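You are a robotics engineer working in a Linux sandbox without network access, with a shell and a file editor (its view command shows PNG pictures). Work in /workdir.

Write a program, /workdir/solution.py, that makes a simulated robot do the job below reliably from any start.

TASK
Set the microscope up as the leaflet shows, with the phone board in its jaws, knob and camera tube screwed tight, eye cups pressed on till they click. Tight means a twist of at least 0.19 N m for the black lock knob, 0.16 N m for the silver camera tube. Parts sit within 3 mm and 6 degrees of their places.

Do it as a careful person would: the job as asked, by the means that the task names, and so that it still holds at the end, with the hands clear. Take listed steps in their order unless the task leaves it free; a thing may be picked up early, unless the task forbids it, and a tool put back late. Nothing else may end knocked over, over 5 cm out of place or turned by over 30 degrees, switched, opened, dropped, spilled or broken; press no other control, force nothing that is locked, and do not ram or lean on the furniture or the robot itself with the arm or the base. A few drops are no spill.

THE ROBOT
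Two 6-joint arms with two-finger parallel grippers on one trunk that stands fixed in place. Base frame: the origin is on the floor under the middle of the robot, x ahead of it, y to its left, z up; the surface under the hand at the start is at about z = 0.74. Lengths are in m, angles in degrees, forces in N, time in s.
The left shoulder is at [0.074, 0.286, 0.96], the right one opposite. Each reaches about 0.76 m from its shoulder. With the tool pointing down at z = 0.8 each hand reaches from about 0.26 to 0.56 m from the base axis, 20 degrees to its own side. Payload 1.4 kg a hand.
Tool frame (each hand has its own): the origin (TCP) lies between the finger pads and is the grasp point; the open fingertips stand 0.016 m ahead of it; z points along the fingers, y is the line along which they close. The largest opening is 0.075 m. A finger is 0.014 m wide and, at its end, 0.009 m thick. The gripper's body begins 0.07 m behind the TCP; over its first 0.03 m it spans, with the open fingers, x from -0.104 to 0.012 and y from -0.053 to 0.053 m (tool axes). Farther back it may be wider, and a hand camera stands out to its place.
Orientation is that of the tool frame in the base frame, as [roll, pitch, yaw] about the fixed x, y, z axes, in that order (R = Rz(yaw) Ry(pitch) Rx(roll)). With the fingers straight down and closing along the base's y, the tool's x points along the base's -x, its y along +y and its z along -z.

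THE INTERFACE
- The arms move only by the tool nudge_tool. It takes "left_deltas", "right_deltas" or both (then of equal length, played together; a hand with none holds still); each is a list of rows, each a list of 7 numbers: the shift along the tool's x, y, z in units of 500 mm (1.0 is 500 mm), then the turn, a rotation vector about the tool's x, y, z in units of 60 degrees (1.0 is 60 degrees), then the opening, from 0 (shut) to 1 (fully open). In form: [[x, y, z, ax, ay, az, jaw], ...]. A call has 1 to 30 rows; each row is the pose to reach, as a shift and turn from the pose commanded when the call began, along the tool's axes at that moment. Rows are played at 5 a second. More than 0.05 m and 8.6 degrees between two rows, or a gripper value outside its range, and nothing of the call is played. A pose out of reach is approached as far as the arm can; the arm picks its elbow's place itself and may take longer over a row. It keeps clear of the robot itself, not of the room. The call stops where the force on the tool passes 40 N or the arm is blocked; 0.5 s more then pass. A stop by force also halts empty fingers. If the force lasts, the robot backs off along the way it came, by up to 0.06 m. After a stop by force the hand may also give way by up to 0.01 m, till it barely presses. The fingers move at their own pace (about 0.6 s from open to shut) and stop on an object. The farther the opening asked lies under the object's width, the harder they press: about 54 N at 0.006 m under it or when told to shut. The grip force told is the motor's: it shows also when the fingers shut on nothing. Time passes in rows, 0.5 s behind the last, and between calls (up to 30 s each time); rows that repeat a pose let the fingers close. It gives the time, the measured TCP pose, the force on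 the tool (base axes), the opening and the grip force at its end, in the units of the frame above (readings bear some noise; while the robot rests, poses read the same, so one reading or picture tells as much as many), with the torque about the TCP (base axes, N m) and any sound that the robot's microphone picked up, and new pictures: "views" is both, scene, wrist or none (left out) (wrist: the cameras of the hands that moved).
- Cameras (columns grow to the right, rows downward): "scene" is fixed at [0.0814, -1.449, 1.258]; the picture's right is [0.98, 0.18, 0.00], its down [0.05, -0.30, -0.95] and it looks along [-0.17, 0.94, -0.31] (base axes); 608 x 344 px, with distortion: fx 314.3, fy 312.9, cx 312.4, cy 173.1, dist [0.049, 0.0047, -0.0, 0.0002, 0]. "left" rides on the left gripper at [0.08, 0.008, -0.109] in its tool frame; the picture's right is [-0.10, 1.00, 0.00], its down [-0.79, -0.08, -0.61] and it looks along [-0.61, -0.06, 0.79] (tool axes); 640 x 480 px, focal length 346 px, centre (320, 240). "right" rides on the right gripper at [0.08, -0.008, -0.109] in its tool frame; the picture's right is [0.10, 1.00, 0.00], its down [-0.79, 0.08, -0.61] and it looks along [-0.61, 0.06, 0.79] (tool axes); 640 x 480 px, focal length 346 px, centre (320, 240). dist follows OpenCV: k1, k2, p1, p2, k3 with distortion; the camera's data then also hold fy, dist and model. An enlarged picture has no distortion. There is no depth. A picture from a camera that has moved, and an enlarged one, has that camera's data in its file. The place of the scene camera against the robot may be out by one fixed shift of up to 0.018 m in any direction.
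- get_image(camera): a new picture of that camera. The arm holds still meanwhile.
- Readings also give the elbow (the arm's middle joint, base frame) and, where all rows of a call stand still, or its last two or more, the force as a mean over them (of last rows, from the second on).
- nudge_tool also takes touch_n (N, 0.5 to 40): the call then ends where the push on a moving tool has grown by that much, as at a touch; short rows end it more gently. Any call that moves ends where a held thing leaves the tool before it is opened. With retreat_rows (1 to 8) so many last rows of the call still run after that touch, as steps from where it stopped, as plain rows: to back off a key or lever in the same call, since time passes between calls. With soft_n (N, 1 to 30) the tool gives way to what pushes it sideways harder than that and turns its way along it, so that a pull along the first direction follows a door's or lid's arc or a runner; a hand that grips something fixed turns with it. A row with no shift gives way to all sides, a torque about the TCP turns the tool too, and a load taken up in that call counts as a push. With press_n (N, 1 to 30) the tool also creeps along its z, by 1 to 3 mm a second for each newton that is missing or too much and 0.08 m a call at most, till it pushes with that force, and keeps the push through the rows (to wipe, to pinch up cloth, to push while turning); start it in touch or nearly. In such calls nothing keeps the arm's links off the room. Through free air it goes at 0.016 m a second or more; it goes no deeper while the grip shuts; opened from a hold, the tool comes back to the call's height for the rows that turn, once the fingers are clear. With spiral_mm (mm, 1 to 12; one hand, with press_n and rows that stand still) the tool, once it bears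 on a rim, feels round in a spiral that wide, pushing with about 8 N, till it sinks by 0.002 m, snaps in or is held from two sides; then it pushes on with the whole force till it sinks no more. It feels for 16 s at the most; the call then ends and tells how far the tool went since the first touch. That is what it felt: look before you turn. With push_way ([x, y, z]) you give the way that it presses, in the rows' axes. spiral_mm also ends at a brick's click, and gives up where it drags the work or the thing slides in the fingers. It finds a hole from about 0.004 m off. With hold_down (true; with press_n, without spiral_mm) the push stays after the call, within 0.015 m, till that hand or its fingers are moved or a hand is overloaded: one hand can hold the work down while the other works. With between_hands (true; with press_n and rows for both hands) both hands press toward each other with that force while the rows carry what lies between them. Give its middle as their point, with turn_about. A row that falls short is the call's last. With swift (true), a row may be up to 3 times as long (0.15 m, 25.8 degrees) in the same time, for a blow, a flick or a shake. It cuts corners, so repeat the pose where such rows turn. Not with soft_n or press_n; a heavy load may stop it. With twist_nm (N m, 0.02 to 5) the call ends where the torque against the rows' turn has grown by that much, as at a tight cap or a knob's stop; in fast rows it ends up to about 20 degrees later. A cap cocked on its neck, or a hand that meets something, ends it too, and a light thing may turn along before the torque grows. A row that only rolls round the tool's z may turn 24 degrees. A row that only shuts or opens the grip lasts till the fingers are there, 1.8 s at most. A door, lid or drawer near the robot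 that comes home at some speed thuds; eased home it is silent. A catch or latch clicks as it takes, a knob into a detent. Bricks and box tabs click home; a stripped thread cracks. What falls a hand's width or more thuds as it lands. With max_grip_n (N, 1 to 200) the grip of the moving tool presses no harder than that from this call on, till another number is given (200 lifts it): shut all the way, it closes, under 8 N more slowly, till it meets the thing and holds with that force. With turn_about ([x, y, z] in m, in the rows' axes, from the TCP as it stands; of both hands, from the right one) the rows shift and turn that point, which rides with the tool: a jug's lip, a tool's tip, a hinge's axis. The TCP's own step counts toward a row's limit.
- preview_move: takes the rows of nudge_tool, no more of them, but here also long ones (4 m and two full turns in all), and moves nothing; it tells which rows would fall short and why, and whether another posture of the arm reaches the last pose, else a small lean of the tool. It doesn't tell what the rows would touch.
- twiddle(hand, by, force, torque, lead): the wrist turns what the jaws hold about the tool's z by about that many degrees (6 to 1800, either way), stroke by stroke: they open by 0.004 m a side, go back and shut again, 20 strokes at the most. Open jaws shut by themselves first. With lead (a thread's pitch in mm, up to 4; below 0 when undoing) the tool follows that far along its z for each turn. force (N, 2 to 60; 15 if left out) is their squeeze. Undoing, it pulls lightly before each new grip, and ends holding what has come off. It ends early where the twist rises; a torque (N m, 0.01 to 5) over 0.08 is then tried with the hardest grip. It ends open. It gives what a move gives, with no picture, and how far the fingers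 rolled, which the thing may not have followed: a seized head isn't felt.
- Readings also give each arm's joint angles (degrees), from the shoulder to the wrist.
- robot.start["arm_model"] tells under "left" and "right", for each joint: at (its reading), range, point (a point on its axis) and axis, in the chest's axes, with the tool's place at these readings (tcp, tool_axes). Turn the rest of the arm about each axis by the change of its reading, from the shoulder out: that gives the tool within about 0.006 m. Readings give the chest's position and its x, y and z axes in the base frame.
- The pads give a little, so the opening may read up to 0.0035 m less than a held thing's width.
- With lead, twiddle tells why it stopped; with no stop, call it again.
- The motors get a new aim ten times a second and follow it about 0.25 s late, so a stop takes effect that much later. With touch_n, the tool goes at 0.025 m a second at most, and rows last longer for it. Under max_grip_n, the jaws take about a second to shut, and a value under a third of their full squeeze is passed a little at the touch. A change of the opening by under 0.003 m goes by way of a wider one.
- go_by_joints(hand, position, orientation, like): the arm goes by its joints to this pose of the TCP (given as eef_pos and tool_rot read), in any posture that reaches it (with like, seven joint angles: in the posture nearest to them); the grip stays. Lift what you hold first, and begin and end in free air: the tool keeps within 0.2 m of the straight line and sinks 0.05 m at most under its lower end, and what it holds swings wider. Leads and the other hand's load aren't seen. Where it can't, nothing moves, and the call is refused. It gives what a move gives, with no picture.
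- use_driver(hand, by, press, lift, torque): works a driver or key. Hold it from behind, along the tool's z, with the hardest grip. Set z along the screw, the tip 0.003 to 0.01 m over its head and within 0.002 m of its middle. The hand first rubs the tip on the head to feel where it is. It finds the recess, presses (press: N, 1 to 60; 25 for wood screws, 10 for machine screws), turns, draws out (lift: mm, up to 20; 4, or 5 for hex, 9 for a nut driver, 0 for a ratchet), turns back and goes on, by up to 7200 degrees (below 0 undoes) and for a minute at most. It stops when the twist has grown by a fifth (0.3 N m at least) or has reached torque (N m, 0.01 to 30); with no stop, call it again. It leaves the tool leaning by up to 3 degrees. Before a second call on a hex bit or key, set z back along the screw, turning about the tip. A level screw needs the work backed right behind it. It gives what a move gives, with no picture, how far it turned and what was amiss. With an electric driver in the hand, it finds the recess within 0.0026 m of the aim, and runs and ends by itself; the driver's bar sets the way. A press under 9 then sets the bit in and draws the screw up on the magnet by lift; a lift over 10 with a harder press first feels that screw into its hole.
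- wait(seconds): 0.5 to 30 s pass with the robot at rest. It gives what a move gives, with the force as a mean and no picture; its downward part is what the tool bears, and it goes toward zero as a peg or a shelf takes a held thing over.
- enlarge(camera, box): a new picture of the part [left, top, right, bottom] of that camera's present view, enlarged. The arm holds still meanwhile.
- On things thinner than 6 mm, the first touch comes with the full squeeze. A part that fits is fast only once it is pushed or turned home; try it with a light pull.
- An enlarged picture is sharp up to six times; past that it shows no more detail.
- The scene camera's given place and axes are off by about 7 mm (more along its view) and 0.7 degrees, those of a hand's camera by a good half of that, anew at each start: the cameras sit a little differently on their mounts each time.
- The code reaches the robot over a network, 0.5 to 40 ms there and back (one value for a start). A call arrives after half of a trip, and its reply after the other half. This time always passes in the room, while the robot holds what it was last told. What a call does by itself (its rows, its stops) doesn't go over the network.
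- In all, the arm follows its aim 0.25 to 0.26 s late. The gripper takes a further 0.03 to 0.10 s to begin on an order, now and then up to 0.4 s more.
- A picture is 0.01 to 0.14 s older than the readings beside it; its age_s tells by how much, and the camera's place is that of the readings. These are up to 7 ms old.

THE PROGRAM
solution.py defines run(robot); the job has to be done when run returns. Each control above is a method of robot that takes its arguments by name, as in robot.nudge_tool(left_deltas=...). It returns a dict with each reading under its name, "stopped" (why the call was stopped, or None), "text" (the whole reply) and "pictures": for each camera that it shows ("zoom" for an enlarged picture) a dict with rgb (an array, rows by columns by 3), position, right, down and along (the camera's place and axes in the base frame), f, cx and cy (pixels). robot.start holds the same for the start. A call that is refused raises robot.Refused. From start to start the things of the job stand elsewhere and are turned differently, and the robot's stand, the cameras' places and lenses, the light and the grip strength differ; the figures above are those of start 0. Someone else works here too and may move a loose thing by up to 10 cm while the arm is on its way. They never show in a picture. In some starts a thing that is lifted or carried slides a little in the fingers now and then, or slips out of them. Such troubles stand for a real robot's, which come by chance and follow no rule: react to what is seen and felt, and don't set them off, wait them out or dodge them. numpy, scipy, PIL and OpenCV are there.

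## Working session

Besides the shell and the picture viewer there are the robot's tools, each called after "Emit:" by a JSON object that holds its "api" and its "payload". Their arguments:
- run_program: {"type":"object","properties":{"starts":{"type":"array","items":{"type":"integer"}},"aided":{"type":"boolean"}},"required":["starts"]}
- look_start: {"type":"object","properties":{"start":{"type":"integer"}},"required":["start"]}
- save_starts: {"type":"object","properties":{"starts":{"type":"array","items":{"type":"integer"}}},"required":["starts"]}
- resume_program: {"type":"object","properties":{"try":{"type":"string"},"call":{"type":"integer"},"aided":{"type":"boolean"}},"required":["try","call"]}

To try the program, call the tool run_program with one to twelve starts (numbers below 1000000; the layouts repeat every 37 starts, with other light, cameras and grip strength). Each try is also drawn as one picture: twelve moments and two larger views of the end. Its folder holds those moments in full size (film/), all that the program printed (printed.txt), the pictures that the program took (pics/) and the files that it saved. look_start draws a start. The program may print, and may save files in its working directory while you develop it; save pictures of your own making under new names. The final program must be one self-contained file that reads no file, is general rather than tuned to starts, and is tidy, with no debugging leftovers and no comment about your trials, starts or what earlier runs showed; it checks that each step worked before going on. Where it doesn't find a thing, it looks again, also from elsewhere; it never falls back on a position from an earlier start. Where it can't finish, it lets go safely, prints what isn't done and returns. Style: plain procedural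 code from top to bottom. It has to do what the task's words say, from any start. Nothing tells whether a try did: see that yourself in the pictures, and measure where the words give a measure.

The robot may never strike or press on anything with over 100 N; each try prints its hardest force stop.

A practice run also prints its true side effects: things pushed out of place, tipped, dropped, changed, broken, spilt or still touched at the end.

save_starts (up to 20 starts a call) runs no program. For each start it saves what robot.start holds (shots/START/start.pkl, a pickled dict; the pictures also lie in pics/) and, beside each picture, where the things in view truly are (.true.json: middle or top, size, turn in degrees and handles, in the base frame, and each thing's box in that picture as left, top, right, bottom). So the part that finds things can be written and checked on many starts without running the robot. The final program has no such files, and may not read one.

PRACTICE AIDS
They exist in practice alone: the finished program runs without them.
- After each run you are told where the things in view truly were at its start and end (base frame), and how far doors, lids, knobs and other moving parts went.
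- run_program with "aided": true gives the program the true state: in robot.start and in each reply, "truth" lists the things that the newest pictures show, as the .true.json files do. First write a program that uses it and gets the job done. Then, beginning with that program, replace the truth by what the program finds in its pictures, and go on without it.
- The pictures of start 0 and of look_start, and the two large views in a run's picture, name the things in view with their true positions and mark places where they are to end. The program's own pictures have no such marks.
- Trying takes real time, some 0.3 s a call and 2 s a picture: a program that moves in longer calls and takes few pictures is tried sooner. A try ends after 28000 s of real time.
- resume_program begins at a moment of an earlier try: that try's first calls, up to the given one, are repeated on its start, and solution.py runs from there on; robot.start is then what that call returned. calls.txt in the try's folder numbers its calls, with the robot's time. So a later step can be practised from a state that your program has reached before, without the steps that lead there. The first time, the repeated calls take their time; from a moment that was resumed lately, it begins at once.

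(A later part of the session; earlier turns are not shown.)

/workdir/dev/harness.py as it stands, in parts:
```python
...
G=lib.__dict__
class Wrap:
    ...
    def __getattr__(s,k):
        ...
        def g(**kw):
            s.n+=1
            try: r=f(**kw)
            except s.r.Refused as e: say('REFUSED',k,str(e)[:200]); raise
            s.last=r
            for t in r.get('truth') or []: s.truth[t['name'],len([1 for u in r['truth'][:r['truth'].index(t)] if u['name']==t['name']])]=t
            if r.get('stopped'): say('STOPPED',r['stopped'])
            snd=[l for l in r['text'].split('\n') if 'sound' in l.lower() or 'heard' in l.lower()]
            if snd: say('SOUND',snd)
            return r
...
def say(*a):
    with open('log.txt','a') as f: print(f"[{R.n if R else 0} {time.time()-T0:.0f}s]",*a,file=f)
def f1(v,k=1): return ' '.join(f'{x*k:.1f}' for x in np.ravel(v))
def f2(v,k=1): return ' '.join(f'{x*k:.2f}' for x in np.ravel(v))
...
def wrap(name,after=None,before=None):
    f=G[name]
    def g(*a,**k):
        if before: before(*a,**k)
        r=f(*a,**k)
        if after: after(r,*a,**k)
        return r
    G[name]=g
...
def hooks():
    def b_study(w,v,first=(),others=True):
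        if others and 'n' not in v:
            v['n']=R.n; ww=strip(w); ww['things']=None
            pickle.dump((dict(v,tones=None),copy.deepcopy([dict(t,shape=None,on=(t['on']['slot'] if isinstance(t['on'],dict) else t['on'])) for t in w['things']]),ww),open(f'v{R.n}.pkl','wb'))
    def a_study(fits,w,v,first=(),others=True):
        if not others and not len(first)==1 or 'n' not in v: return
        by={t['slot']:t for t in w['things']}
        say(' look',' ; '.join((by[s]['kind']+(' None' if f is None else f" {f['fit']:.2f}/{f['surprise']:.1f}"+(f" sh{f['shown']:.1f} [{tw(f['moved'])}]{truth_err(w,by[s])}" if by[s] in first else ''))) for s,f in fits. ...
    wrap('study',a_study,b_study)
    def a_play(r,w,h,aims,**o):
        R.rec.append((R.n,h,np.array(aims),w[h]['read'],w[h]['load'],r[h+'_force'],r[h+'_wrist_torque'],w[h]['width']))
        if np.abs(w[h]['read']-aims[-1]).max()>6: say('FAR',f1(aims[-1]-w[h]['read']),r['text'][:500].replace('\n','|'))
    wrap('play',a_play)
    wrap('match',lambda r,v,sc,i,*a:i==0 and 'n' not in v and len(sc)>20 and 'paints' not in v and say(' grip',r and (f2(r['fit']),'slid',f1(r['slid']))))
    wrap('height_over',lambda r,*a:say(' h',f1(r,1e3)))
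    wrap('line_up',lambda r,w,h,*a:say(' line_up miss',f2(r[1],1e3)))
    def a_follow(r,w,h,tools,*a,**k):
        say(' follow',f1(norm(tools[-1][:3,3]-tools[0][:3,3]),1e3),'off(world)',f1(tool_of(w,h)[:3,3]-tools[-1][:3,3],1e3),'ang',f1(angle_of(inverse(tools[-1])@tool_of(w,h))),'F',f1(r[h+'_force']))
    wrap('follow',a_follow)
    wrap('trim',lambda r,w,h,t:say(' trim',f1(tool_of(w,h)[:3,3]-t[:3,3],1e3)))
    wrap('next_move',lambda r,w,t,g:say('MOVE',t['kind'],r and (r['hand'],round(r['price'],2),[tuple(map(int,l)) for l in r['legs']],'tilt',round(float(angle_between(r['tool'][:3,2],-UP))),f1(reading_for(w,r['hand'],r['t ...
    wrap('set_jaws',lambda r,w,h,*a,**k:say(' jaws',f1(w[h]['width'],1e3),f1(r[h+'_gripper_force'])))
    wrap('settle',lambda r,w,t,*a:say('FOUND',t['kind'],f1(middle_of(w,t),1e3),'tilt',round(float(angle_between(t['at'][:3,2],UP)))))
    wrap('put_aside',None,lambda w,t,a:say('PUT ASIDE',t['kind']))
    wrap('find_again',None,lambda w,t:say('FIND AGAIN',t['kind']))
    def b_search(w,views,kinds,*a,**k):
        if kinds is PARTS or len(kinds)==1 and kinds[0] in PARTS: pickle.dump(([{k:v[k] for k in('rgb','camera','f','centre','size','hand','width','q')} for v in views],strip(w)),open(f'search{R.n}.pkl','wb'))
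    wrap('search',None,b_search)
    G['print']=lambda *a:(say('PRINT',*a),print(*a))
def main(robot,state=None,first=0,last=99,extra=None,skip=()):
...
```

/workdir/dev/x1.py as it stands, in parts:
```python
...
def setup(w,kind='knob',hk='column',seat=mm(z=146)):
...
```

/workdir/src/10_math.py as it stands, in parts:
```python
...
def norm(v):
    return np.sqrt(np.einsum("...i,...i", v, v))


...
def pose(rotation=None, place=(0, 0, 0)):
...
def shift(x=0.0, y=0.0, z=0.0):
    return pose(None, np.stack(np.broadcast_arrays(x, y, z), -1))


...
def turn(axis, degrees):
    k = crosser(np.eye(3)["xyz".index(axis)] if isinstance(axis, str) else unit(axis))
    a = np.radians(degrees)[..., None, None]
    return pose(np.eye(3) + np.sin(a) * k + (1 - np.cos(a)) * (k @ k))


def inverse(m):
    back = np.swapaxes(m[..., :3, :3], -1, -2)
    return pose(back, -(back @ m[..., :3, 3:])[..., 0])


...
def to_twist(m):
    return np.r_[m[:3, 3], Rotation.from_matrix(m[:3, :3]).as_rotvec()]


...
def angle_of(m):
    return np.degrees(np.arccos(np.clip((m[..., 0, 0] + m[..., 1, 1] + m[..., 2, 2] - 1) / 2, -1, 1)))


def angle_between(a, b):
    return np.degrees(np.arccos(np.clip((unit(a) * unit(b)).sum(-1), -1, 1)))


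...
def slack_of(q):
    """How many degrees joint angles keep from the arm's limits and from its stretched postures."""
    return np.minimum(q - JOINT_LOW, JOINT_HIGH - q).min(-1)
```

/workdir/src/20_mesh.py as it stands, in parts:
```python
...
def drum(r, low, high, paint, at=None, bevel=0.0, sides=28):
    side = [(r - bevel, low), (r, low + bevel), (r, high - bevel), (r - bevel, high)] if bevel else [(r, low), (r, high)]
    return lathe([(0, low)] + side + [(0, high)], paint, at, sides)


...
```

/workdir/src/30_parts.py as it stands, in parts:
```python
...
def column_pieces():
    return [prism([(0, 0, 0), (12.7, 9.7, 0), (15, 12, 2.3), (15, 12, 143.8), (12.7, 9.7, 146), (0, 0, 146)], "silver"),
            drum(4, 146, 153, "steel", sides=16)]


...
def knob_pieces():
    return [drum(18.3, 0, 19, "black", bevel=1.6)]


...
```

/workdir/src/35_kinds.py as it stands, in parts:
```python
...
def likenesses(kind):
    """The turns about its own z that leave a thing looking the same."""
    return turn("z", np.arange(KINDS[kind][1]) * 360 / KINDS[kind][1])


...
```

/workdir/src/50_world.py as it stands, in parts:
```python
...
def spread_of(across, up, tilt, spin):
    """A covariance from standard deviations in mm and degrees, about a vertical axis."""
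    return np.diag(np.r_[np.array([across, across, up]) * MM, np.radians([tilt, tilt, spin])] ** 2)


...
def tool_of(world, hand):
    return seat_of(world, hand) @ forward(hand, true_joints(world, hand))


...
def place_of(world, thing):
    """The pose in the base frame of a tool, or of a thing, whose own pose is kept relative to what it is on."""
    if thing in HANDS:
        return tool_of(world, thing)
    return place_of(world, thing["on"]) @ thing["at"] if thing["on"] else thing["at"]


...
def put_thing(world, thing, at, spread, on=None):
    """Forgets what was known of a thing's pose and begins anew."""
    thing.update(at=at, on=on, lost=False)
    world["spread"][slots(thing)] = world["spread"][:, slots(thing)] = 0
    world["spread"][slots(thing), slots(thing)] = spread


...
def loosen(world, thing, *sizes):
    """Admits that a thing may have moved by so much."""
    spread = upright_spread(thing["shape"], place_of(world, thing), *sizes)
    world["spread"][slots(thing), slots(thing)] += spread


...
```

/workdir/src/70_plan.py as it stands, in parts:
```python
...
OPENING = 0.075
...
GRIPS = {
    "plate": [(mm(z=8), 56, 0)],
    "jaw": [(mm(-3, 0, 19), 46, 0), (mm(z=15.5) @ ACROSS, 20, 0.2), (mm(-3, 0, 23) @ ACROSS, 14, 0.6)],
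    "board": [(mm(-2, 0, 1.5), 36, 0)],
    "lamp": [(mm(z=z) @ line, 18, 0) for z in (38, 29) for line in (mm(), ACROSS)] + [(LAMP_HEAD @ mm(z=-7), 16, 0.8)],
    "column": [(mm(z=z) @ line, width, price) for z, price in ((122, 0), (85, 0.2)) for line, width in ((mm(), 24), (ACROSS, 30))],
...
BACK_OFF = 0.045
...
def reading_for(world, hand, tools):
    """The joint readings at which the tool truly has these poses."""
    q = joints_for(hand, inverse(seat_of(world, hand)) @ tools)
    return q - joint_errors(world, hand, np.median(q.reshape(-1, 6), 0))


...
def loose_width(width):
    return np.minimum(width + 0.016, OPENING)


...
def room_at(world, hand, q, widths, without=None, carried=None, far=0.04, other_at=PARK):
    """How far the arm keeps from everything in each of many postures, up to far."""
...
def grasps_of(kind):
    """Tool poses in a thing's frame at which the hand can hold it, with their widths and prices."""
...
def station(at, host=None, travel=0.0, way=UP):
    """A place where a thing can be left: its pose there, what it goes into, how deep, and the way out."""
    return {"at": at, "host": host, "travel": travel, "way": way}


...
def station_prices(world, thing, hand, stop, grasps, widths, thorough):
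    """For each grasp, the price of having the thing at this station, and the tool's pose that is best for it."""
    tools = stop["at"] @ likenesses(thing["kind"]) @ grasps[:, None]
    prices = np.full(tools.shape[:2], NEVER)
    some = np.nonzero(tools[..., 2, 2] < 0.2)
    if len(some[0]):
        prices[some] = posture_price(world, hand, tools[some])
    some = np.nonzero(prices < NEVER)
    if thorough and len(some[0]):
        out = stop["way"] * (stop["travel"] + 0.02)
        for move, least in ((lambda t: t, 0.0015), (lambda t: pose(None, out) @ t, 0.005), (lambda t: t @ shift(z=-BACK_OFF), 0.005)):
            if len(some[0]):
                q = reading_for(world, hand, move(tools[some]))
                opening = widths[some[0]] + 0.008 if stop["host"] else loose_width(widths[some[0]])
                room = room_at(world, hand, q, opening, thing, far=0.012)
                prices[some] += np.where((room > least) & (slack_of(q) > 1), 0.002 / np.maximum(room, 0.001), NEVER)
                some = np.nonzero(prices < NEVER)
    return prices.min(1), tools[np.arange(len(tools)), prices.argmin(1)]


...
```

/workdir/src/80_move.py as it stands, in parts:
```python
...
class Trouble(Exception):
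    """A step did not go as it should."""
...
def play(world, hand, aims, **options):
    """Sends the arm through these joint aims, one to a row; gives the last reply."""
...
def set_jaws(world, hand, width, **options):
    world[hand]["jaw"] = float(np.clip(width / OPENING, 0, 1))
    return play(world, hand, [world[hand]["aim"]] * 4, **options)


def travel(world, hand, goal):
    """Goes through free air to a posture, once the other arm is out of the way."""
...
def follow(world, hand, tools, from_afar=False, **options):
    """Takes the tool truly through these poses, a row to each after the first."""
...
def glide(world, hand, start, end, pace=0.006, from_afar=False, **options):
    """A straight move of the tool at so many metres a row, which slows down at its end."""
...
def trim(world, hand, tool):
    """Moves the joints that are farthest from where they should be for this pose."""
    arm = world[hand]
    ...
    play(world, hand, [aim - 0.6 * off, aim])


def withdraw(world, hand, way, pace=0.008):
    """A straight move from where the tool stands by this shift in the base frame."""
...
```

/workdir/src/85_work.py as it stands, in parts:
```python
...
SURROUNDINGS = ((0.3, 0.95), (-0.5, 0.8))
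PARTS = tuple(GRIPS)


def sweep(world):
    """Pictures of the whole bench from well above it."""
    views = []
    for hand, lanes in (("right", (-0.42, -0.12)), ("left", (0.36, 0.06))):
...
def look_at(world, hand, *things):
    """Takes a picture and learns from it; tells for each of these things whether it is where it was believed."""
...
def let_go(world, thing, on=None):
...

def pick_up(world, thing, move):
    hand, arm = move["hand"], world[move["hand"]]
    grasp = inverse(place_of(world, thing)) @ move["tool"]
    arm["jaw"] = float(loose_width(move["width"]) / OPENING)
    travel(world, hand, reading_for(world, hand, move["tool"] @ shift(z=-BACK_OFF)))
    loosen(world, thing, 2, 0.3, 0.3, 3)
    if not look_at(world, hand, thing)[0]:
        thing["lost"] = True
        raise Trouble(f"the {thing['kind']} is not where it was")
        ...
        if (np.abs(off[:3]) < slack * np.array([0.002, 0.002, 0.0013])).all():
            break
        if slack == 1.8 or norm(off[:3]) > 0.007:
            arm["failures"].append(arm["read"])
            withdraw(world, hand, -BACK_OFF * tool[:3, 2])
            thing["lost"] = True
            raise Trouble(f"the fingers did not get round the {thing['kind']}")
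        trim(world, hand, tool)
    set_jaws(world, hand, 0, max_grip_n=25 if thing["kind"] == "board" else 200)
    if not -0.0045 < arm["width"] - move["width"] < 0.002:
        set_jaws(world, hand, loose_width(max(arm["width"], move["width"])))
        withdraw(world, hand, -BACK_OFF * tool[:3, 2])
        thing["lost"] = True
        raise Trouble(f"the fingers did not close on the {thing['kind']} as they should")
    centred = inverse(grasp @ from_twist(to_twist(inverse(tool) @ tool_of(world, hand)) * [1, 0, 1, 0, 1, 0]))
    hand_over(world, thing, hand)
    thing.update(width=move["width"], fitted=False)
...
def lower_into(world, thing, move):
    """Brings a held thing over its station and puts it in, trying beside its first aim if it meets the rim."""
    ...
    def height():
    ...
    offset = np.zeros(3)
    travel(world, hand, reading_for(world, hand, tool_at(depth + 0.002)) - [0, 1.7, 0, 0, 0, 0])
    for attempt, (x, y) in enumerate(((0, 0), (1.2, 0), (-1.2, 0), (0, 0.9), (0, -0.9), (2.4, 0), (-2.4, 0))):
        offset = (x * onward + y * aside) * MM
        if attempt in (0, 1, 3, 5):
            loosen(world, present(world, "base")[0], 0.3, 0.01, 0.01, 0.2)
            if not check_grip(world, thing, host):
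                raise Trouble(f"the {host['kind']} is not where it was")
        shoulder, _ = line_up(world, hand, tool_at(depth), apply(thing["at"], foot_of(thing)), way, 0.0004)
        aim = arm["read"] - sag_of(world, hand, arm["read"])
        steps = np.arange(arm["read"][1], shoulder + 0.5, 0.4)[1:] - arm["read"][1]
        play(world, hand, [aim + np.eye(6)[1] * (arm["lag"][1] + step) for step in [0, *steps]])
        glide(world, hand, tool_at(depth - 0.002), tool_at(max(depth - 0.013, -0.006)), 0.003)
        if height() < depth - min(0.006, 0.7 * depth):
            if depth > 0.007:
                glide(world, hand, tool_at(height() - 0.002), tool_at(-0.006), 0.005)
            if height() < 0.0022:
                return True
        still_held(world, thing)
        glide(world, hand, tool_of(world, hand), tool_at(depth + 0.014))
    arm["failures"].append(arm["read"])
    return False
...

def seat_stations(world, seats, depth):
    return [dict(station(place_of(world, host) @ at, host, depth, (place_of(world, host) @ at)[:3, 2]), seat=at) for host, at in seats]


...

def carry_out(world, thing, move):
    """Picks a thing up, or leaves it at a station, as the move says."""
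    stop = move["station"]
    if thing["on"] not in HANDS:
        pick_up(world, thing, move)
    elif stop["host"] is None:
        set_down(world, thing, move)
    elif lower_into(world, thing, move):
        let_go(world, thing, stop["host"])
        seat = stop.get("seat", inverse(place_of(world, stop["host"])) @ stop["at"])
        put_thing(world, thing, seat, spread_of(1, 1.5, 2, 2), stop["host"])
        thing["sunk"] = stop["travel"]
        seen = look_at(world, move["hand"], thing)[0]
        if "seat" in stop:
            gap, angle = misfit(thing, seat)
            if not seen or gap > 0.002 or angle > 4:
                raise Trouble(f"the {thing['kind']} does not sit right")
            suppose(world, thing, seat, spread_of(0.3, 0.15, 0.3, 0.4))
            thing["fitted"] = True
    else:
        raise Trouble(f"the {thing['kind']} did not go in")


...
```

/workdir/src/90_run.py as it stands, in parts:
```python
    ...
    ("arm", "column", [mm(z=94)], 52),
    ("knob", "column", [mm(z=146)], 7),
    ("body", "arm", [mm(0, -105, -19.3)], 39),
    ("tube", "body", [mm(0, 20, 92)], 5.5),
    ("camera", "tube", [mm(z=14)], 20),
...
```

Emit:
{"api": "resume_program", "payload": {"try": "021_start2", "call": 373, "aided": true}}

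```text
start 2: the program ran to its end; ended at 1091 s after 179 calls; force stops 0; side effects: ms knob is still touched; picture: runs/022_start2/film.png
truly, at the start (base frame, m): microscope base middle [0.329, -0.06, 0.773], turned -89.0 degrees; white stage plate middle [0.253, -0.302, 0.745], turned -82.0 degrees; brown board jaw middle [0.275, 0.428, 0.753], turned -88.0 degrees; spot lamp middle [0.517, 0.141, 0.749], turned 64.0 degrees; brown board jaw middle [0.5, -0.012, 0.753], turned 176.0 degrees; spot lamp middle [0.613, 0.25, 0.749], turned -90.0 degrees; green phone board middle [0.278, -0.457, 0.754], turned -95.0 degrees; square column middle [0.554, 0.327, 0.817], turned -69.0 degrees; black spacer sleeve middle [0.628, -0.408, 0.764], turned 68.0 degrees; blue focus arm middle [0.437, -0.448, 0.765], turned -91.0 degrees; binocular body middle [0.401, -0.315, 0.802], turned 53.0 degrees; eyepiece middle [0.59, 0.019, 0.766], turned 22.0 degrees; eyepiece middle [0.574, -0.096, 0.766], turned 102.0 degrees; red eyepiece camera middle [0.524, 0.048, 0.768], turned -7.0 degrees; black lock knob middle [0.539, -0.233, 0.749], turned 39.0 degrees; rubber eye cup middle [0.495, 0.425, 0.747], turned -98.0 degrees
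truly, at the end (base frame, m): microscope base middle [0.328, -0.06, 0.773], turned -89.0 degrees; white stage plate middle [0.295, -0.06, 0.765], turned 90.0 degrees; brown board jaw middle [0.295, -0.022, 0.774], turned 91.0 degrees; spot lamp middle [0.517, 0.141, 0.749], turned 64.0 degrees; brown board jaw middle [0.295, -0.1, 0.775], turned -91.0 degrees; spot lamp middle [0.613, 0.25, 0.749], turned -90.0 degrees; green phone board middle [0.295, -0.061, 0.781], turned -90.0 degrees; black spacer sleeve middle [0.4, -0.059, 0.83], turned 90.0 degrees; blue focus arm middle [0.34, -0.059, 0.879], turned -90.0 degrees; binocular body middle [0.401, -0.315, 0.802], turned 53.0 degrees; eyepiece middle [0.59, 0.019, 0.766], turned 22.0 degrees; eyepiece middle [0.574, -0.096, 0.766], turned 102.0 degrees; red eyepiece camera middle [0.525, 0.049, 0.768], turned -7.0 degrees; black lock knob middle [0.4, -0.059, 0.914], turned -124.0 degrees; silver camera tube middle [0.3, 0.336, 0.757], turned -110.0 degrees; packing insert middle [0.37, 0.17, 0.75], turned -90.0 degrees
```

```bash
cd /workdir && grep -v "follow\|jaws\|trim" runs/022_start2/log.txt | cut -c1-900
```

```text
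[377 202s] STATE k3
[395 247s] 78:2.1/0.10 68:1.9/0.07 58:1.6/0.10 48:1.8/0.08 38:1.4/0.12 28:1.6/0.10 18:1.7/0.10 8:1.9/0.09 -2:1.7/0.13 -12:1.9/0.13 -22:2.1/0.12 -32:2.0/0.07 -42:1.9/0.09 -52:1.8/0.09 -62:1.9/0.08 -72:2.1/0.12 -82:1.6/0.07 -92:1.7/0.11
[400 257s] STATE k4
[418 304s] 78:1.8/0.07 68:1.9/0.08 58:1.6/0.07 48:1.7/0.10 38:1.9/0.09 28:2.0/0.08 18:1.6/0.09 8:1.7/0.09 -2:1.8/0.07 -12:1.6/0.10 -22:1.8/0.08 -32:1.9/0.10 -42:1.9/0.08 -52:1.9/0.09 -62:1.8/0.07 -72:1.6/0.06 -82:1.8/0.11 -92:1.6/0.09
[423 316s] STATE k5
[441 360s] 78:1.9/0.06 68:2.1/0.07 58:2.0/0.09 48:1.6/0.07 38:1.7/0.11 28:1.9/0.10 18:1.7/0.08 8:1.8/0.07 -2:1.9/0.09 -12:1.9/0.09 -22:1.9/0.13 -32:1.7/0.09 -42:1.8/0.09 -52:1.8/0.08 -62:1.7/0.11 -72:1.8/0.07 -82:1.7/0.06 -92:1.7/0.07
[446 371s] STATE k6
[464 429s] 78:2.1/0.07 68:2.1/0.10 58:1.9/0.07 48:1.8/0.06 38:1.7/0.09 28:1.7/0.08 18:1.6/0.11 8:1.7/0.09 -2:1.8/0.06 -12:1.8/0.09 -22:1.8/0.07 -32:1.8/0.09 -42:1.6/0.09 -52:2.0/0.09 -62:1.7/0.08 -72:1.7/0.08 -82:1.7/0.10 -92:1.5/0.09
[469 444s] STATE k7
[487 501s] 78:1.8/0.06 68:1.9/0.11 58:2.0/0.09 48:1.8/0.08 38:1.9/0.09 28:1.8/0.12 18:1.8/0.08 8:1.8/0.07 -2:1.8/0.10 -12:1.7/0.05 -22:1.8/0.11 -32:1.8/0.14 -42:1.8/0.10 -52:1.7/0.05 -62:1.8/0.09 -72:1.6/0.09 -82:1.5/0.07 -92:1.5/0.10
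[492 511s] STATE k8
[510 549s] 78:2.0/0.07 68:1.9/0.08 58:1.8/0.07 48:1.7/0.08 38:1.7/0.06 28:1.8/0.05 18:1.7/0.09 8:1.8/0.09 -2:1.7/0.09 -12:1.8/0.06 -22:1.9/0.08 -32:1.8/0.07 -42:0.9/0.10 -52:1.7/0.07 -62:1.7/0.08 -72:1.6/0.09 -82:1.3/0.09 -92:1.5/0.08
[515 559s] STATE k9
[540 610s] FAR -0.8 -0.1 -0.2 0.8 -0.3 7.6 clock: 1074.8|left_eef_pos: [0.1976, 0.5627, 1.0484]|left_tool_rot: [179.8, 62.2, -118.4]|left_force: [0.0, 0.1, 0.0]|left_wrist_torque: [0.01, 0.02, 0.06]|left_width: 0.0405|left_gripper_force: 0.0|left_joint angles: [-62.8, -38.8, 0.0, 134.9, 21.6, 89.1, -0.6]|left_elbow: [-0.0058, 0.1752, 1.1648]|right_eef_pos: [0.4009, -0.0501, 0.9306]|right_tool_rot: [-179.7, 6.7, 173.2]|right_force: [5.3, 2.0, 2.4]|right_wrist_torque: [0.05, 0.0, 1.18]|right_width: 0.0362|right_gripper_force: 51.2|right_jo
[541 612s] FAR -0.8 -0.2 -0.1 0.6 -0.3 6.9 clock: 1076.2|left_eef_pos: [0.1976, 0.5627, 1.0484]|left_tool_rot: [179.8, 62.2, -118.4]|left_force: [-0.4, 0.6, -0.1]|left_wrist_torque: [0.01, -0.01, 0.0]|left_width: 0.0405|left_gripper_force: 0.0|left_joint angles: [-62.8, -38.8, 0.0, 134.9, 21.6, 89.1, -0.6]|left_elbow: [-0.0058, 0.1752, 1.1648]|right_eef_pos: [0.4002, -0.0499, 0.9306]|right_tool_rot: [-179.9, 6.6, 169.5]|right_force: [3.5, 2.0, 0.7]|right_wrist_torque: [0.11, -0.05, 1.06]|right_width: 0.0363|right_gripper_force: 51.6|righ
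[542 615s] FAR -0.9 -0.1 -0.2 0.6 -0.3 6.1 clock: 1077.5|left_eef_pos: [0.1976, 0.5627, 1.0484]|left_tool_rot: [179.8, 62.3, -118.4]|left_force: [1.0, 0.0, -1.1]|left_wrist_torque: [-0.02, 0.02, 0.04]|left_width: 0.0405|left_gripper_force: 0.1|left_joint angles: [-62.8, -38.8, 0.0, 134.9, 21.6, 89.1, -0.6]|left_elbow: [-0.0058, 0.1752, 1.1648]|right_eef_pos: [0.3993, -0.0497, 0.9305]|right_tool_rot: [179.8, 6.5, 165.7]|right_force: [6.0, 3.5, 3.0]|right_wrist_torque: [0.02, -0.03, 0.92]|right_width: 0.0362|right_gripper_force: 51.6|right
[545 622s] FAR -1.0 -0.3 0.0 0.4 -0.1 6.2 clock: 1081.5|left_eef_pos: [0.1976, 0.5627, 1.0484]|left_tool_rot: [179.8, 62.3, -118.4]|left_force: [0.5, 1.0, -0.5]|left_wrist_torque: [0.02, -0.01, 0.02]|left_width: 0.0405|left_gripper_force: 0.0|left_joint angles: [-62.8, -38.8, 0.0, 134.9, 21.6, 89.1, -0.6]|left_elbow: [-0.0058, 0.1752, 1.1648]|right_eef_pos: [0.3975, -0.0489, 0.9302]|right_tool_rot: [179.1, 6.1, 156.9]|right_force: [4.7, 2.5, 2.3]|right_wrist_torque: [0.08, -0.06, 0.97]|right_width: 0.0362|right_gripper_force: 51.8|right
[546 624s] FAR -1.0 -0.6 0.5 0.1 -0.0 6.5 clock: 1082.9|left_eef_pos: [0.1976, 0.5627, 1.0484]|left_tool_rot: [179.8, 62.3, -118.4]|left_force: [0.0, -0.3, -0.4]|left_wrist_torque: [0.01, 0.01, 0.03]|left_width: 0.0405|left_gripper_force: 0.1|left_joint angles: [-62.8, -38.8, 0.0, 134.9, 21.6, 89.1, -0.6]|left_elbow: [-0.0058, 0.1752, 1.1648]|right_eef_pos: [0.3972, -0.0481, 0.9302]|right_tool_rot: [178.9, 5.9, 154.2]|right_force: [5.2, 3.8, 3.1]|right_wrist_torque: [-0.06, -0.03, 1.0]|right_width: 0.0364|right_gripper_force: 53.0|right
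[552 637s] 78:2.1/0.09 68:1.6/0.08 58:1.4/0.05 48:1.5/0.07 38:1.6/0.07 28:1.6/0.09 18:1.7/0.07 8:1.8/0.08 -2:2.5/0.26 -5:2.6/0.27 -8:2.7/0.29 -11:3.0/0.32 -14:3.1/0.37 -17:3.4/0.42 -20:3.4/0.44 -23:4.1/0.56 -26:6.1/0.82 -29:5.4/0.68 -32:4.6/0.59 -35:3.7/0.48 -38:4.1/0.52 -41:5.3/0.67 -44:6.4/0.88 -47:6.5/0.88 -50:8.5/1.18 -53:7.8/1.06 -56:7.0/0.92 -59:5.1/0.60 -62:6.2/0.81 -65:7.2/0.97 -68:7.5/1.00 -71:6.8/0.90 -74:4.0/0.36 -77:4.6/0.51 -80:6.4/0.86 -83:7.1/0.97 -86:5.7/0.31
```

```bash
cd /workdir
cat >> dev/x1.py <<'E'
def pull(w):
    th,h,arm,T,st=setup(w); a=0
    P=lambda L,**o:G['play'](w,h,reading_for(w,h,np.array(L)),**o)
    for d in (0,15,15,30,30,45,45):
        if d: P([T(-.001,a-d*k) for k in np.linspace(0,1,8)]); a-=d
        z0=st()[1][2]
        r=P([T(z,a) for z in np.linspace(0,.022,8)]); z1=st()[1][2]; F=r[h+'_force']
        P([T(z,a) for z in np.linspace(.022,-.001,8)])
        say('PULL',a,f1([z0,z1,st()[1][2]],1e3),'F',f1(F),'xy',f1(st()[1][:2],1e3))
E
cat > solution.py <<'E'
import sys; sys.path.insert(0,'/workdir/dev')
import harness, x1
def run(robot): harness.main(robot,state='/workdir/runs/020_start2/k1.pkl',first=7,last=7,extra=x1.pull)
E
```

```text
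(no output)
```

Emit:
{"api": "resume_program", "payload": {"try": "020_start2", "call": 282}}

```text
start 2: the program ran to its end; ended at 726 s after 20 calls; force stops 0; side effects: ms knob is still touched; picture: runs/023_start2/film.png
truly, at the start (base frame, m): microscope base middle [0.329, -0.06, 0.773], turned -89.0 degrees; white stage plate middle [0.253, -0.302, 0.745], turned -82.0 degrees; brown board jaw middle [0.275, 0.428, 0.753], turned -88.0 degrees; spot lamp middle [0.517, 0.141, 0.749], turned 64.0 degrees; brown board jaw middle [0.5, -0.012, 0.753], turned 176.0 degrees; spot lamp middle [0.613, 0.25, 0.749], turned -90.0 degrees; green phone board middle [0.278, -0.457, 0.754], turned -95.0 degrees; square column middle [0.554, 0.327, 0.817], turned -69.0 degrees; black spacer sleeve middle [0.628, -0.408, 0.764], turned 68.0 degrees; blue focus arm middle [0.437, -0.448, 0.765], turned -91.0 degrees; binocular body middle [0.401, -0.315, 0.802], turned 53.0 degrees; eyepiece middle [0.59, 0.019, 0.766], turned 22.0 degrees; eyepiece middle [0.574, -0.096, 0.766], turned 102.0 degrees; red eyepiece camera middle [0.524, 0.048, 0.768], turned -7.0 degrees; black lock knob middle [0.539, -0.233, 0.749], turned 39.0 degrees; rubber eye cup middle [0.495, 0.425, 0.747], turned -98.0 degrees
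truly, at the end (base frame, m): microscope base middle [0.329, -0.06, 0.773], turned -89.0 degrees; white stage plate middle [0.295, -0.061, 0.765], turned 90.0 degrees; brown board jaw middle [0.295, -0.022, 0.774], turned 91.0 degrees; spot lamp middle [0.517, 0.141, 0.749], turned 64.0 degrees; brown board jaw middle [0.295, -0.1, 0.774], turned -91.0 degrees; spot lamp middle [0.613, 0.25, 0.749], turned -90.0 degrees; green phone board middle [0.295, -0.061, 0.781], turned -90.0 degrees; square column middle [0.4, -0.059, 0.837], turned -89.0 degrees; black spacer sleeve middle [0.4, -0.059, 0.83], turned 91.0 degrees; blue focus arm middle [0.34, -0.06, 0.878], turned -89.0 degrees; binocular body middle [0.401, -0.315, 0.802], turned 53.0 degrees; eyepiece middle [0.59, 0.019, 0.766], turned 22.0 degrees; eyepiece middle [0.574, -0.096, 0.766], turned 102.0 degrees; red eyepiece camera middle [0.525, 0.049, 0.768], turned -7.0 degrees; black lock knob middle [0.399, -0.059, 0.921], turned 58.0 degrees; silver camera tube middle [0.3, 0.336, 0.757], turned -110.0 degrees
```

```bash
cd /workdir && grep -v "follow\|jaws\|trim" runs/023_start2/log.txt | cut -c1-200
```

```text
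[284 6s] PULL 0 6.2 18.1 6.7 F -3.5 -3.0 -2.3 xy -0.5 0.7
[287 17s] PULL -15 6.0 16.4 6.4 F -4.7 -5.8 -5.9 xy -0.4 0.7
[290 29s] PULL -30 6.0 14.2 6.2 F -5.9 -5.2 -6.7 xy -0.9 0.8
[293 40s] PULL -60 5.5 7.2 6.1 F -7.3 -7.7 -10.5 xy -0.7 1.0
[296 52s] PULL -90 5.6 17.6 6.0 F -7.0 -5.0 -6.1 xy -0.8 0.5
[299 62s] PULL -135 5.8 16.9 5.9 F -6.8 -5.2 -6.8 xy -0.4 0.4
[302 72s] PULL -180 6.2 15.3 5.9 F -5.1 -3.6 -5.0 xy -0.1 -0.1
```

```bash
cd /workdir
python - <<'E'
s=open('src/85_work.py').read()
old=s[s.index("def pick_up(world, thing, move):"):s.index("    set_jaws(world, hand, 0, max_grip_n=25")]
new='''def reach_round(world, thing, hand, tool, width):
    """Brings the open fingers round a thing, as this tool pose has it, after a close look; gives the pose taken."""
    arm, planned = world[hand], tool
    grasp = inverse(place_of(world, thing)) @ tool
    arm["jaw"] = float(loose_width(width) / OPENING)
    travel(world, hand, reading_for(world, hand, tool @ shift(z=-BACK_OFF)))
    loosen(world, thing, *((0.5, 0.5, 0.3, 1) if thing["on"] else (2, 0.3, 0.3, 3)))
    if not look_at(world, hand, thing)[0]:
        thing["lost"] = True
        raise Trouble(f"the {thing['kind']} is not where it was")
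    tools = place_of(world, thing) @ likenesses(thing["kind"]) @ grasp
    tool = tools[angle_of(inverse(planned) @ tools).argmin()]
    glide(world, hand, tool @ shift(z=0.008 - BACK_OFF), tool, from_afar=True)
    for slack in (1, 1.3, 1.8):
        off = to_twist(inverse(tool) @ tool_of(world, hand))
        if (np.abs(off[:3]) < slack * np.array([0.002, 0.002, 0.0013])).all():
            return tool
        if slack == 1.8 or norm(off[:3]) > 0.007:
            arm["failures"].append(arm["read"])
            withdraw(world, hand, -BACK_OFF * tool[:3, 2])
            thing["lost"] = True
            raise Trouble(f"the fingers did not get round the {thing['kind']}")
        trim(world, hand, tool)


def pick_up(world, thing, move):
    hand, arm = move["hand"], world[move["hand"]]
    tool = reach_round(world, thing, hand, move["tool"], move["width"])
    grasp = inverse(place_of(world, thing)) @ tool
'''
s=s.replace(old,new)
s=s.replace("way, 0.0004)","way, LEEWAY.get(thing[\"kind\"], 1) * MM)")
s=s.replace('''PARTS = tuple(GRIPS)
''','''PARTS = tuple(GRIPS)
# How many millimetres off its aim a part may come down on its place, where that is not one.
LEEWAY = {"plate": 0.45, "jaw": 0.4, "board": 0.5, "knob": 0.6, "tube": 0.6, "column": 1.5, "sleeve": 1.3, "arm": 1.5, "body": 1.5}
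# For the threads: the twist that counts as tight (N m), and how far the part goes down as it is screwed on (mm).
THREADS = {"knob": (0.19, 7), "tube": (0.16, 5)}
''')
s=s.replace('''def carry_out(world, thing, move):''','''def stroke_room(world, thing, hand, tools, width):
    """For tool poses round a thing, whether the hand can take each."""
    q = reading_for(world, hand, tools)
    free = slack_of(q) > 3
    if free.any():
        free[free] = room_at(world, hand, q[free], width, thing, far=0.01) > 0.003
    return free


def best_stroke(world, thing, seat):
    """The hand and the tool poses of a long and steady clockwise stroke on a thing at this seat."""
    grasps, widths, prices = grasps_of(thing["kind"])
    spins, best = turn("z", -np.arange(0, 360, STROKE_STEP)), (0, None, None)
    for k in np.argsort(-np.abs(grasps[:, 2, 2])):
        worth = (0.4 - 0.6 * grasps[k, 2, 2]) * (1 - 0.3 * prices[k])
        for hand in HANDS if grasps[k, 2, 2] < -0.2 and worth * 27 > best[0] else ():
            tools = seat @ spins @ grasps[k]
            free = stroke_room(world, thing, hand, tools, loose_width(widths[k]))
            runs = np.cumprod([np.roll(free, -n) for n in range(27)], 0).sum(0)
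            if worth * runs.max() > best[0] and runs.max() > SPARE_STEPS + 3:
                best = worth * runs.max(), hand, np.roll(tools, -runs.argmax(), 0)[:runs.max() - SPARE_STEPS]
    if best[1] is None:
        raise Trouble(f"no way was found to turn the {thing['kind']}")
    return best[1:]


def start_thread(world, thing):
    """Turns a held thing that rests on its thread, pressing a little, as far as the hand can go."""
    hand, at = thing["on"], place_of(world, thing)
    tools = at @ shift(z=-0.003) @ turn("z", -np.arange(0, 120, STROKE_STEP)) @ inverse(thing["at"])
    free = stroke_room(world, thing, hand, shift(z=0.003) @ tools, thing["width"])
    follow(world, hand, tools[:max(np.cumprod(free[1:]).sum() + 1, 4)])


def twist_on(world, hand, reply, seat):
    """The torque with which a thing at this seat resists being turned clockwise, with the joints' friction in it."""
    lever = tool_of(world, hand)[:3, 3] - seat[:3, 3]
    return (reply[hand + "_wrist_torque"] + np.cross(lever, reply[hand + "_force"])) @ seat[:3, 2]


def tighten(world, hand, reply, seat, least):
    """Turns on in small steps till the twist is well over what is asked; tells whether it came to that."""
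    arm = world[hand]
    for _ in range(round(SPARE_STEPS * STROKE_STEP / 2.5)):
        if twist_on(world, hand, reply, seat) > least + 0.25:
            return True
        tool = tool_of(world, hand)
        step = np.diff(reading_for(world, hand, np.array([tool, seat @ turn("z", -2.5) @ inverse(seat) @ tool])), axis=0)[0]
        reply = play(world, hand, [arm["aim"] + step / 2, arm["aim"] + step])
    return twist_on(world, hand, reply, seat) > least + 0.2


def screw_home(world, thing, seat):
    """Screws a thing that sits on its thread down to this pose on its host, stroke by stroke, till it is tight."""
    width, least = GRIPS[thing["kind"]][0][1] * MM, THREADS[thing["kind"]][0]
    hand, tools = best_stroke(world, thing, place_of(world, thing["on"]) @ seat)
    stroke = inverse(place_of(world, thing["on"]) @ seat) @ tools
    arm, tight, away = world[hand], False, True
    for _ in range(int(12 * 360 / STROKE_STEP / (len(tools) - 1))):
        if away:
            reach_round(world, thing, hand, tools[0], width)
        home = place_of(world, thing["on"]) @ seat
        tools = home @ stroke
        set_jaws(world, hand, 0, max_grip_n=200)
        if abs(arm["width"] - width) < 0.003:
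            reply = follow(world, hand, tools, twist_nm=0.15)
            if reply["stopped"] or twist_on(world, hand, reply, home) > 0.25:
                tight = tighten(world, hand, reply, home, least)
        away = tight or arm["adrift"] or abs(arm["width"] - width) > 0.003
        set_jaws(world, hand, loose_width(width))
        if away:
            withdraw(world, hand, -BACK_OFF * tool_of(world, hand)[:3, 2])
            put_thing(world, thing, seat @ mm(z=3 * (not tight)), spread_of(1, 3, 2, 2), thing["on"])
        else:
            follow(world, hand, tools[::-1])
        if tight:
            return hand
    withdraw(world, hand, -BACK_OFF * tool_of(world, hand)[:3, 2])
    raise Trouble(f"the {thing['kind']} does not get tight")


def carry_out(world, thing, move):''')
old=s[s.index("    elif lower_into(world, thing, move):"):s.index('''        thing["sunk"] = stop["travel"]''')]
s=s.replace(old,'''    elif lower_into(world, thing, move):
        hand, threaded = move["hand"], thing["kind"] in THREADS
        if threaded:
            start_thread(world, thing)
        let_go(world, thing, stop["host"])
        seat = stop.get("seat", inverse(place_of(world, stop["host"])) @ stop["at"])
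        put_thing(world, thing, seat, spread_of(1, 1.5, 2, 2), stop["host"])
        if threaded:
            seat = seat @ mm(z=-THREADS[thing["kind"]][1])
            hand = screw_home(world, thing, seat)
''')
s=s.replace('''seen = look_at(world, move["hand"], thing)[0]''','''seen = look_at(world, hand, thing)[0]''')
s=s.replace('''"tube": (0.16, 5)}
''','''"tube": (0.16, 5)}
STROKE_STEP, SPARE_STEPS = 7.5, 3
''')
s=s.replace('''        if height() < depth - min(0.006, 0.7 * depth):''','''        if height() < max(depth - 0.006, 0.3 * depth, 0.0022):''')
open('src/85_work.py','w').write(s)
s=open('src/70_plan.py').read()
s=s.replace('''        for move, least in ((lambda t: t, 0.0015), (lambda t: pose(None, out) @ t, 0.005), (lambda t: t @ shift(z=-BACK_OFF), 0.005)):
''','''        twist = stop["at"] @ turn("z", -stop.get("twist", 0)) @ inverse(stop["at"])
        moves = [(lambda t: t, 0.0015), (lambda t: pose(None, out) @ t, 0.005), (lambda t: t @ shift(z=-BACK_OFF), 0.005)]
        for move, least in moves + [(lambda t: twist @ t, 0.003)] * bool(stop.get("twist")):
''')
open('src/70_plan.py','w').write(s)
s=open('src/85_work.py').read()
s=s.replace('''def seat_stations(world, seats, depth):
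    return [dict(station(place_of(world, host) @ at, host, depth, (place_of(world, host) @ at)[:3, 2]), seat=at) for host, at in seats]''','''def seat_stations(world, kind, seats, depth):
    return [dict(station(place_of(world, host) @ at, host, depth, (place_of(world, host) @ at)[:3, 2]), seat=at,
                 twist=30 * (kind in THREADS)) for host, at in seats]''')
s=s.replace("seat_stations(world, seats, depth)\n","seat_stations(world, parts[0][\"kind\"], seats, depth)\n")
open('src/85_work.py','w').write(s)
s=open('src/90_run.py').read()
s=s.replace('("knob", "column", [mm(z=146)], 7)','("knob", "column", [mm(z=152)], 2)').replace('[mm(0, 20, 92)], 5.5','[mm(0, 20, 95.5)], 2')
open('src/90_run.py','w').write(s)
s=open('src/30_parts.py').read()
s=s.replace('drum(18.3, 0, 19, "black", bevel=1.6)','drum(18.1, 0, 18.3, "black", bevel=1.6)').replace('drum(4, 146, 153, "steel"','drum(4, 146, 154, "steel"')
open('src/30_parts.py','w').write(s)
s=open('dev/harness.py').read()
s=s.replace("    wrap('put_aside'","    wrap('twist_on',lambda r,*a:say(' twist',f2(r)))\n    wrap('best_stroke',lambda r,w,*a:say('STROKE',r[0],len(r[1]),'tilt',round(float(angle_between(r[1][0][:3,2],-UP)))))\n    wrap('put_aside'")
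s=s.replace("        say(' follow',","        if len(tools)>5 and angle_of(inverse(tools[0])@tools[4])>25 and not r['stopped']: return\n        say(' follow',")
s=s.replace("lambda r,w,h,*a,**k:say(' jaws'","lambda r,w,h,*a,**k:sys._getframe(2).f_code.co_name!='screw_home' and say(' jaws'")
s=s.replace("r['text'][:500].replace('\\n','|'))","r['stopped'])")
open('dev/harness.py','w').write(s)
E
cat > solution.py <<'E'
import sys; sys.path.insert(0,'/workdir/dev')
import harness
def run(robot): harness.main(robot,state='/workdir/runs/019_start2/s7.pkl',first=7,last=9)
E
```

```text
(no output)
```

Emit:
{"api": "resume_program", "payload": {"try": "019_start2", "call": 262, "aided": true}}

```text
start 2: the program ran to its end; ended at 1083 s after 174 calls; force stops 0; side effects: none; picture: runs/024_start2/film.png
truly, at the start (base frame, m): microscope base middle [0.329, -0.06, 0.773], turned -89.0 degrees; white stage plate middle [0.253, -0.302, 0.745], turned -82.0 degrees; brown board jaw middle [0.275, 0.428, 0.753], turned -88.0 degrees; spot lamp middle [0.517, 0.141, 0.749], turned 64.0 degrees; brown board jaw middle [0.5, -0.012, 0.753], turned 176.0 degrees; spot lamp middle [0.613, 0.25, 0.749], turned -90.0 degrees; green phone board middle [0.278, -0.457, 0.754], turned -95.0 degrees; square column middle [0.554, 0.327, 0.817], turned -69.0 degrees; black spacer sleeve middle [0.628, -0.408, 0.764], turned 68.0 degrees; blue focus arm middle [0.437, -0.448, 0.765], turned -91.0 degrees; binocular body middle [0.401, -0.315, 0.802], turned 53.0 degrees; eyepiece middle [0.59, 0.019, 0.766], turned 22.0 degrees; eyepiece middle [0.574, -0.096, 0.766], turned 102.0 degrees; red eyepiece camera middle [0.524, 0.048, 0.768], turned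 -7.0 degrees; black lock knob middle [0.539, -0.233, 0.749], turned 39.0 degrees; rubber eye cup middle [0.495, 0.425, 0.747], turned -98.0 degrees
truly, at the end (base frame, m): microscope base middle [0.329, -0.06, 0.773], turned -89.0 degrees; white stage plate middle [0.295, -0.061, 0.765], turned 90.0 degrees; brown board jaw middle [0.295, -0.022, 0.774], turned 91.0 degrees; spot lamp middle [0.517, 0.141, 0.749], turned 64.0 degrees; brown board jaw middle [0.295, -0.1, 0.775], turned -91.0 degrees; spot lamp middle [0.613, 0.25, 0.749], turned -90.0 degrees; green phone board middle [0.295, -0.061, 0.781], turned -90.0 degrees; black spacer sleeve middle [0.4, -0.059, 0.83], turned 91.0 degrees; blue focus arm middle [0.339, -0.06, 0.878], turned -89.0 degrees; binocular body middle [0.401, -0.315, 0.802], turned 53.0 degrees; eyepiece middle [0.59, 0.019, 0.766], turned 22.0 degrees; eyepiece middle [0.574, -0.096, 0.766], turned 102.0 degrees; red eyepiece camera middle [0.525, 0.049, 0.768], turned -7.0 degrees; black lock knob middle [0.399, -0.059, 0.921], turned 126.0 degrees; rubber eye cup middle [0.495, 0.425, 0.747], turned -98.0 degrees; rubber eye cup middle [0.447, 0.325, 0.747], turned 130.0 degrees
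Trying again: the knob is not where it was.
Trying again: the knob was not found.
Trying again: the knob was not found.
Trying again: the knob was not found.
Trying again: the knob was not found.
Trying again: the knob was not found.
py", line 76, in find_again
    raise Trouble(f"the {thing['kind']} was not found")
lib.Trouble: the knob was not found
```

```bash
cd /workdir && cut -c1-220 runs/024_start2/log.txt
```

```text
[262 6s] MOVE knob ('right', np.float64(2.07), [(0, 1, 120), (1, 1, 120)], 'tilt', 0, '4.6 59.0 66.3 51.7 93.5 78.9')
[265 17s]  look body 0.65/0.7 ; knob 0.52/0.7 sh1.0 [-1.0 -0.5 0.2 | 0.1 -0.0 0.1] err -5.3 -7.0 -0.6
[266 19s]  follow 37.0 off(world) 2.5 -0.7 3.8 ang 0.6 F 0.3 0.0 1.0
[267 20s]  trim -0.8 -1.1 0.5
[268 21s]  jaws 36.1 54.1
[269 23s]  follow 30.0 off(world) -4.9 -1.2 -6.9 ang 1.2 F -0.3 -0.3 -3.9
[270 25s]  grip ('0.65', 'slid', '4.2')
[270 25s]  look body 0.59/1.9 ; knob 0.65/1.3 sh0.8 [-1.5 2.9 1.4 | 1.4 0.6 -0.0] err -6.0 -5.6 1.6
[270 28s] MOVE knob ('right', np.float64(0.85), [(1, 1, 240)], 'tilt', 1, '43.7 32.3 72.2 71.2 91.7 -79.1')
[273 43s]  grip ('0.60', 'slid', '0.9')
[273 43s]  look base 0.80/1.1 ; arm 0.50/1.2 ; column 0.74/1.1 sh0.4 [0.1 -0.0 0.0 | 0.0 0.1 -0.1] err -4.1 -3.4 0.6 ; board 0.59/1.6 ; sleeve 0.52/0.5 ; jaw 0.69/1.4
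[276 48s]  line_up miss 0.68
[278 52s]  follow 6.0 off(world) 0.1 -1.2 7.0 ang 0.6 F 3.4 3.0 6.5
[278 52s]  h 1.1
[278 52s]  h 1.1
[280 60s]  jaws 48.2 0.1
[281 61s]  follow 45.0 off(world) -0.6 -0.3 -1.6 ang 0.2 F -7.6 -4.7 -2.9
[281 62s] STROKE right 24 tilt 0
[283 70s]  look base 0.72/1.0 ; arm 0.55/2.1 ; column 0.57/0.1 ; camera 0.77/1.9 ; sleeve 0.50/0.8 ; knob 0.49/0.9 sh1.0 [-0.3 -0.8 0.8 | 0.5 -0.4 -0.2] err -3.1 -3.6 0.7
[283 70s] PRINT Trying again: the knob is not where it was.
[283 70s] FIND AGAIN knob
[285 78s]  look arm 0.62/1.2 ; column 0.14/0.3 ; board 0.49/0.9 ; sleeve 0.68/0.9 ; jaw 0.78/0.4
[287 83s]  look base 0.76/0.8 ; arm 0.59/0.5 ; column 0.22/0.8 ; sleeve 0.86/0.3 ; jaw 0.65/0.3
[289 94s]  look arm 0.68/0.7 ; column 0.17/1.3 ; board 0.70/1.7 ; sleeve 0.68/0.4 ; jaw 0.80/1.0
[290 100s] FAR -79.6 6.9 6.7 -3.2 -11.3 -94.3 None
[316 155s] PRINT Trying again: the knob was not found.
[316 155s] FIND AGAIN knob
[320 169s]  look 
[346 223s] PRINT Trying again: the knob was not found.
[346 223s] FIND AGAIN knob
[350 236s]  look 
[376 297s] PRINT Trying again: the knob was not found.
[376 297s] FIND AGAIN knob
[380 311s]  look 
[406 373s] PRINT Trying again: the knob was not found.
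[406 373s] FIND AGAIN knob
[410 386s]  look 
[436 444s] PRINT Trying again: the knob was not found.
[436 444s] Traceback (most recent call last):
  File "/workdir/dev/harness.py", line 90, in main
    G['do_step'](w,*step); dump(w,f's{i+1}'); say(f'STATE s{i+1} after',step[0])
    ~~~~~~~~~~~~^^^^^^^^^
  File "/workdir/src/90_run.py", line 36, in do_step
    fit_one(world, parts, free_seats(world, kind, host_kind, poses), depth * MM)
    ~~~~~~~^^^^^^^^^^^^^^^^^^^^^^^^^^^^^^^^^^^^^^^^^^^^^^^^^^^^^^^^^^^^^^^^^^^^^
  File "/workdir/src/85_work.py", line 386, in fit_one
    find_again(world, thing)
    ~~~~~~~~~~^^^^^^^^^^^^^^
  File "/workdir/dev/harness.py", line 39, in g
    r=f(*a,**k)
  File "/workdir/src/85_work.py", line 76, in find_again
    raise Trouble(f"the {thing['kind']} was not found")
lib.Trouble: the knob was not found
```

```bash
cd /workdir && python dev/show.py 024_start2 265r 265 283r 283
```

```text
(no output)
```

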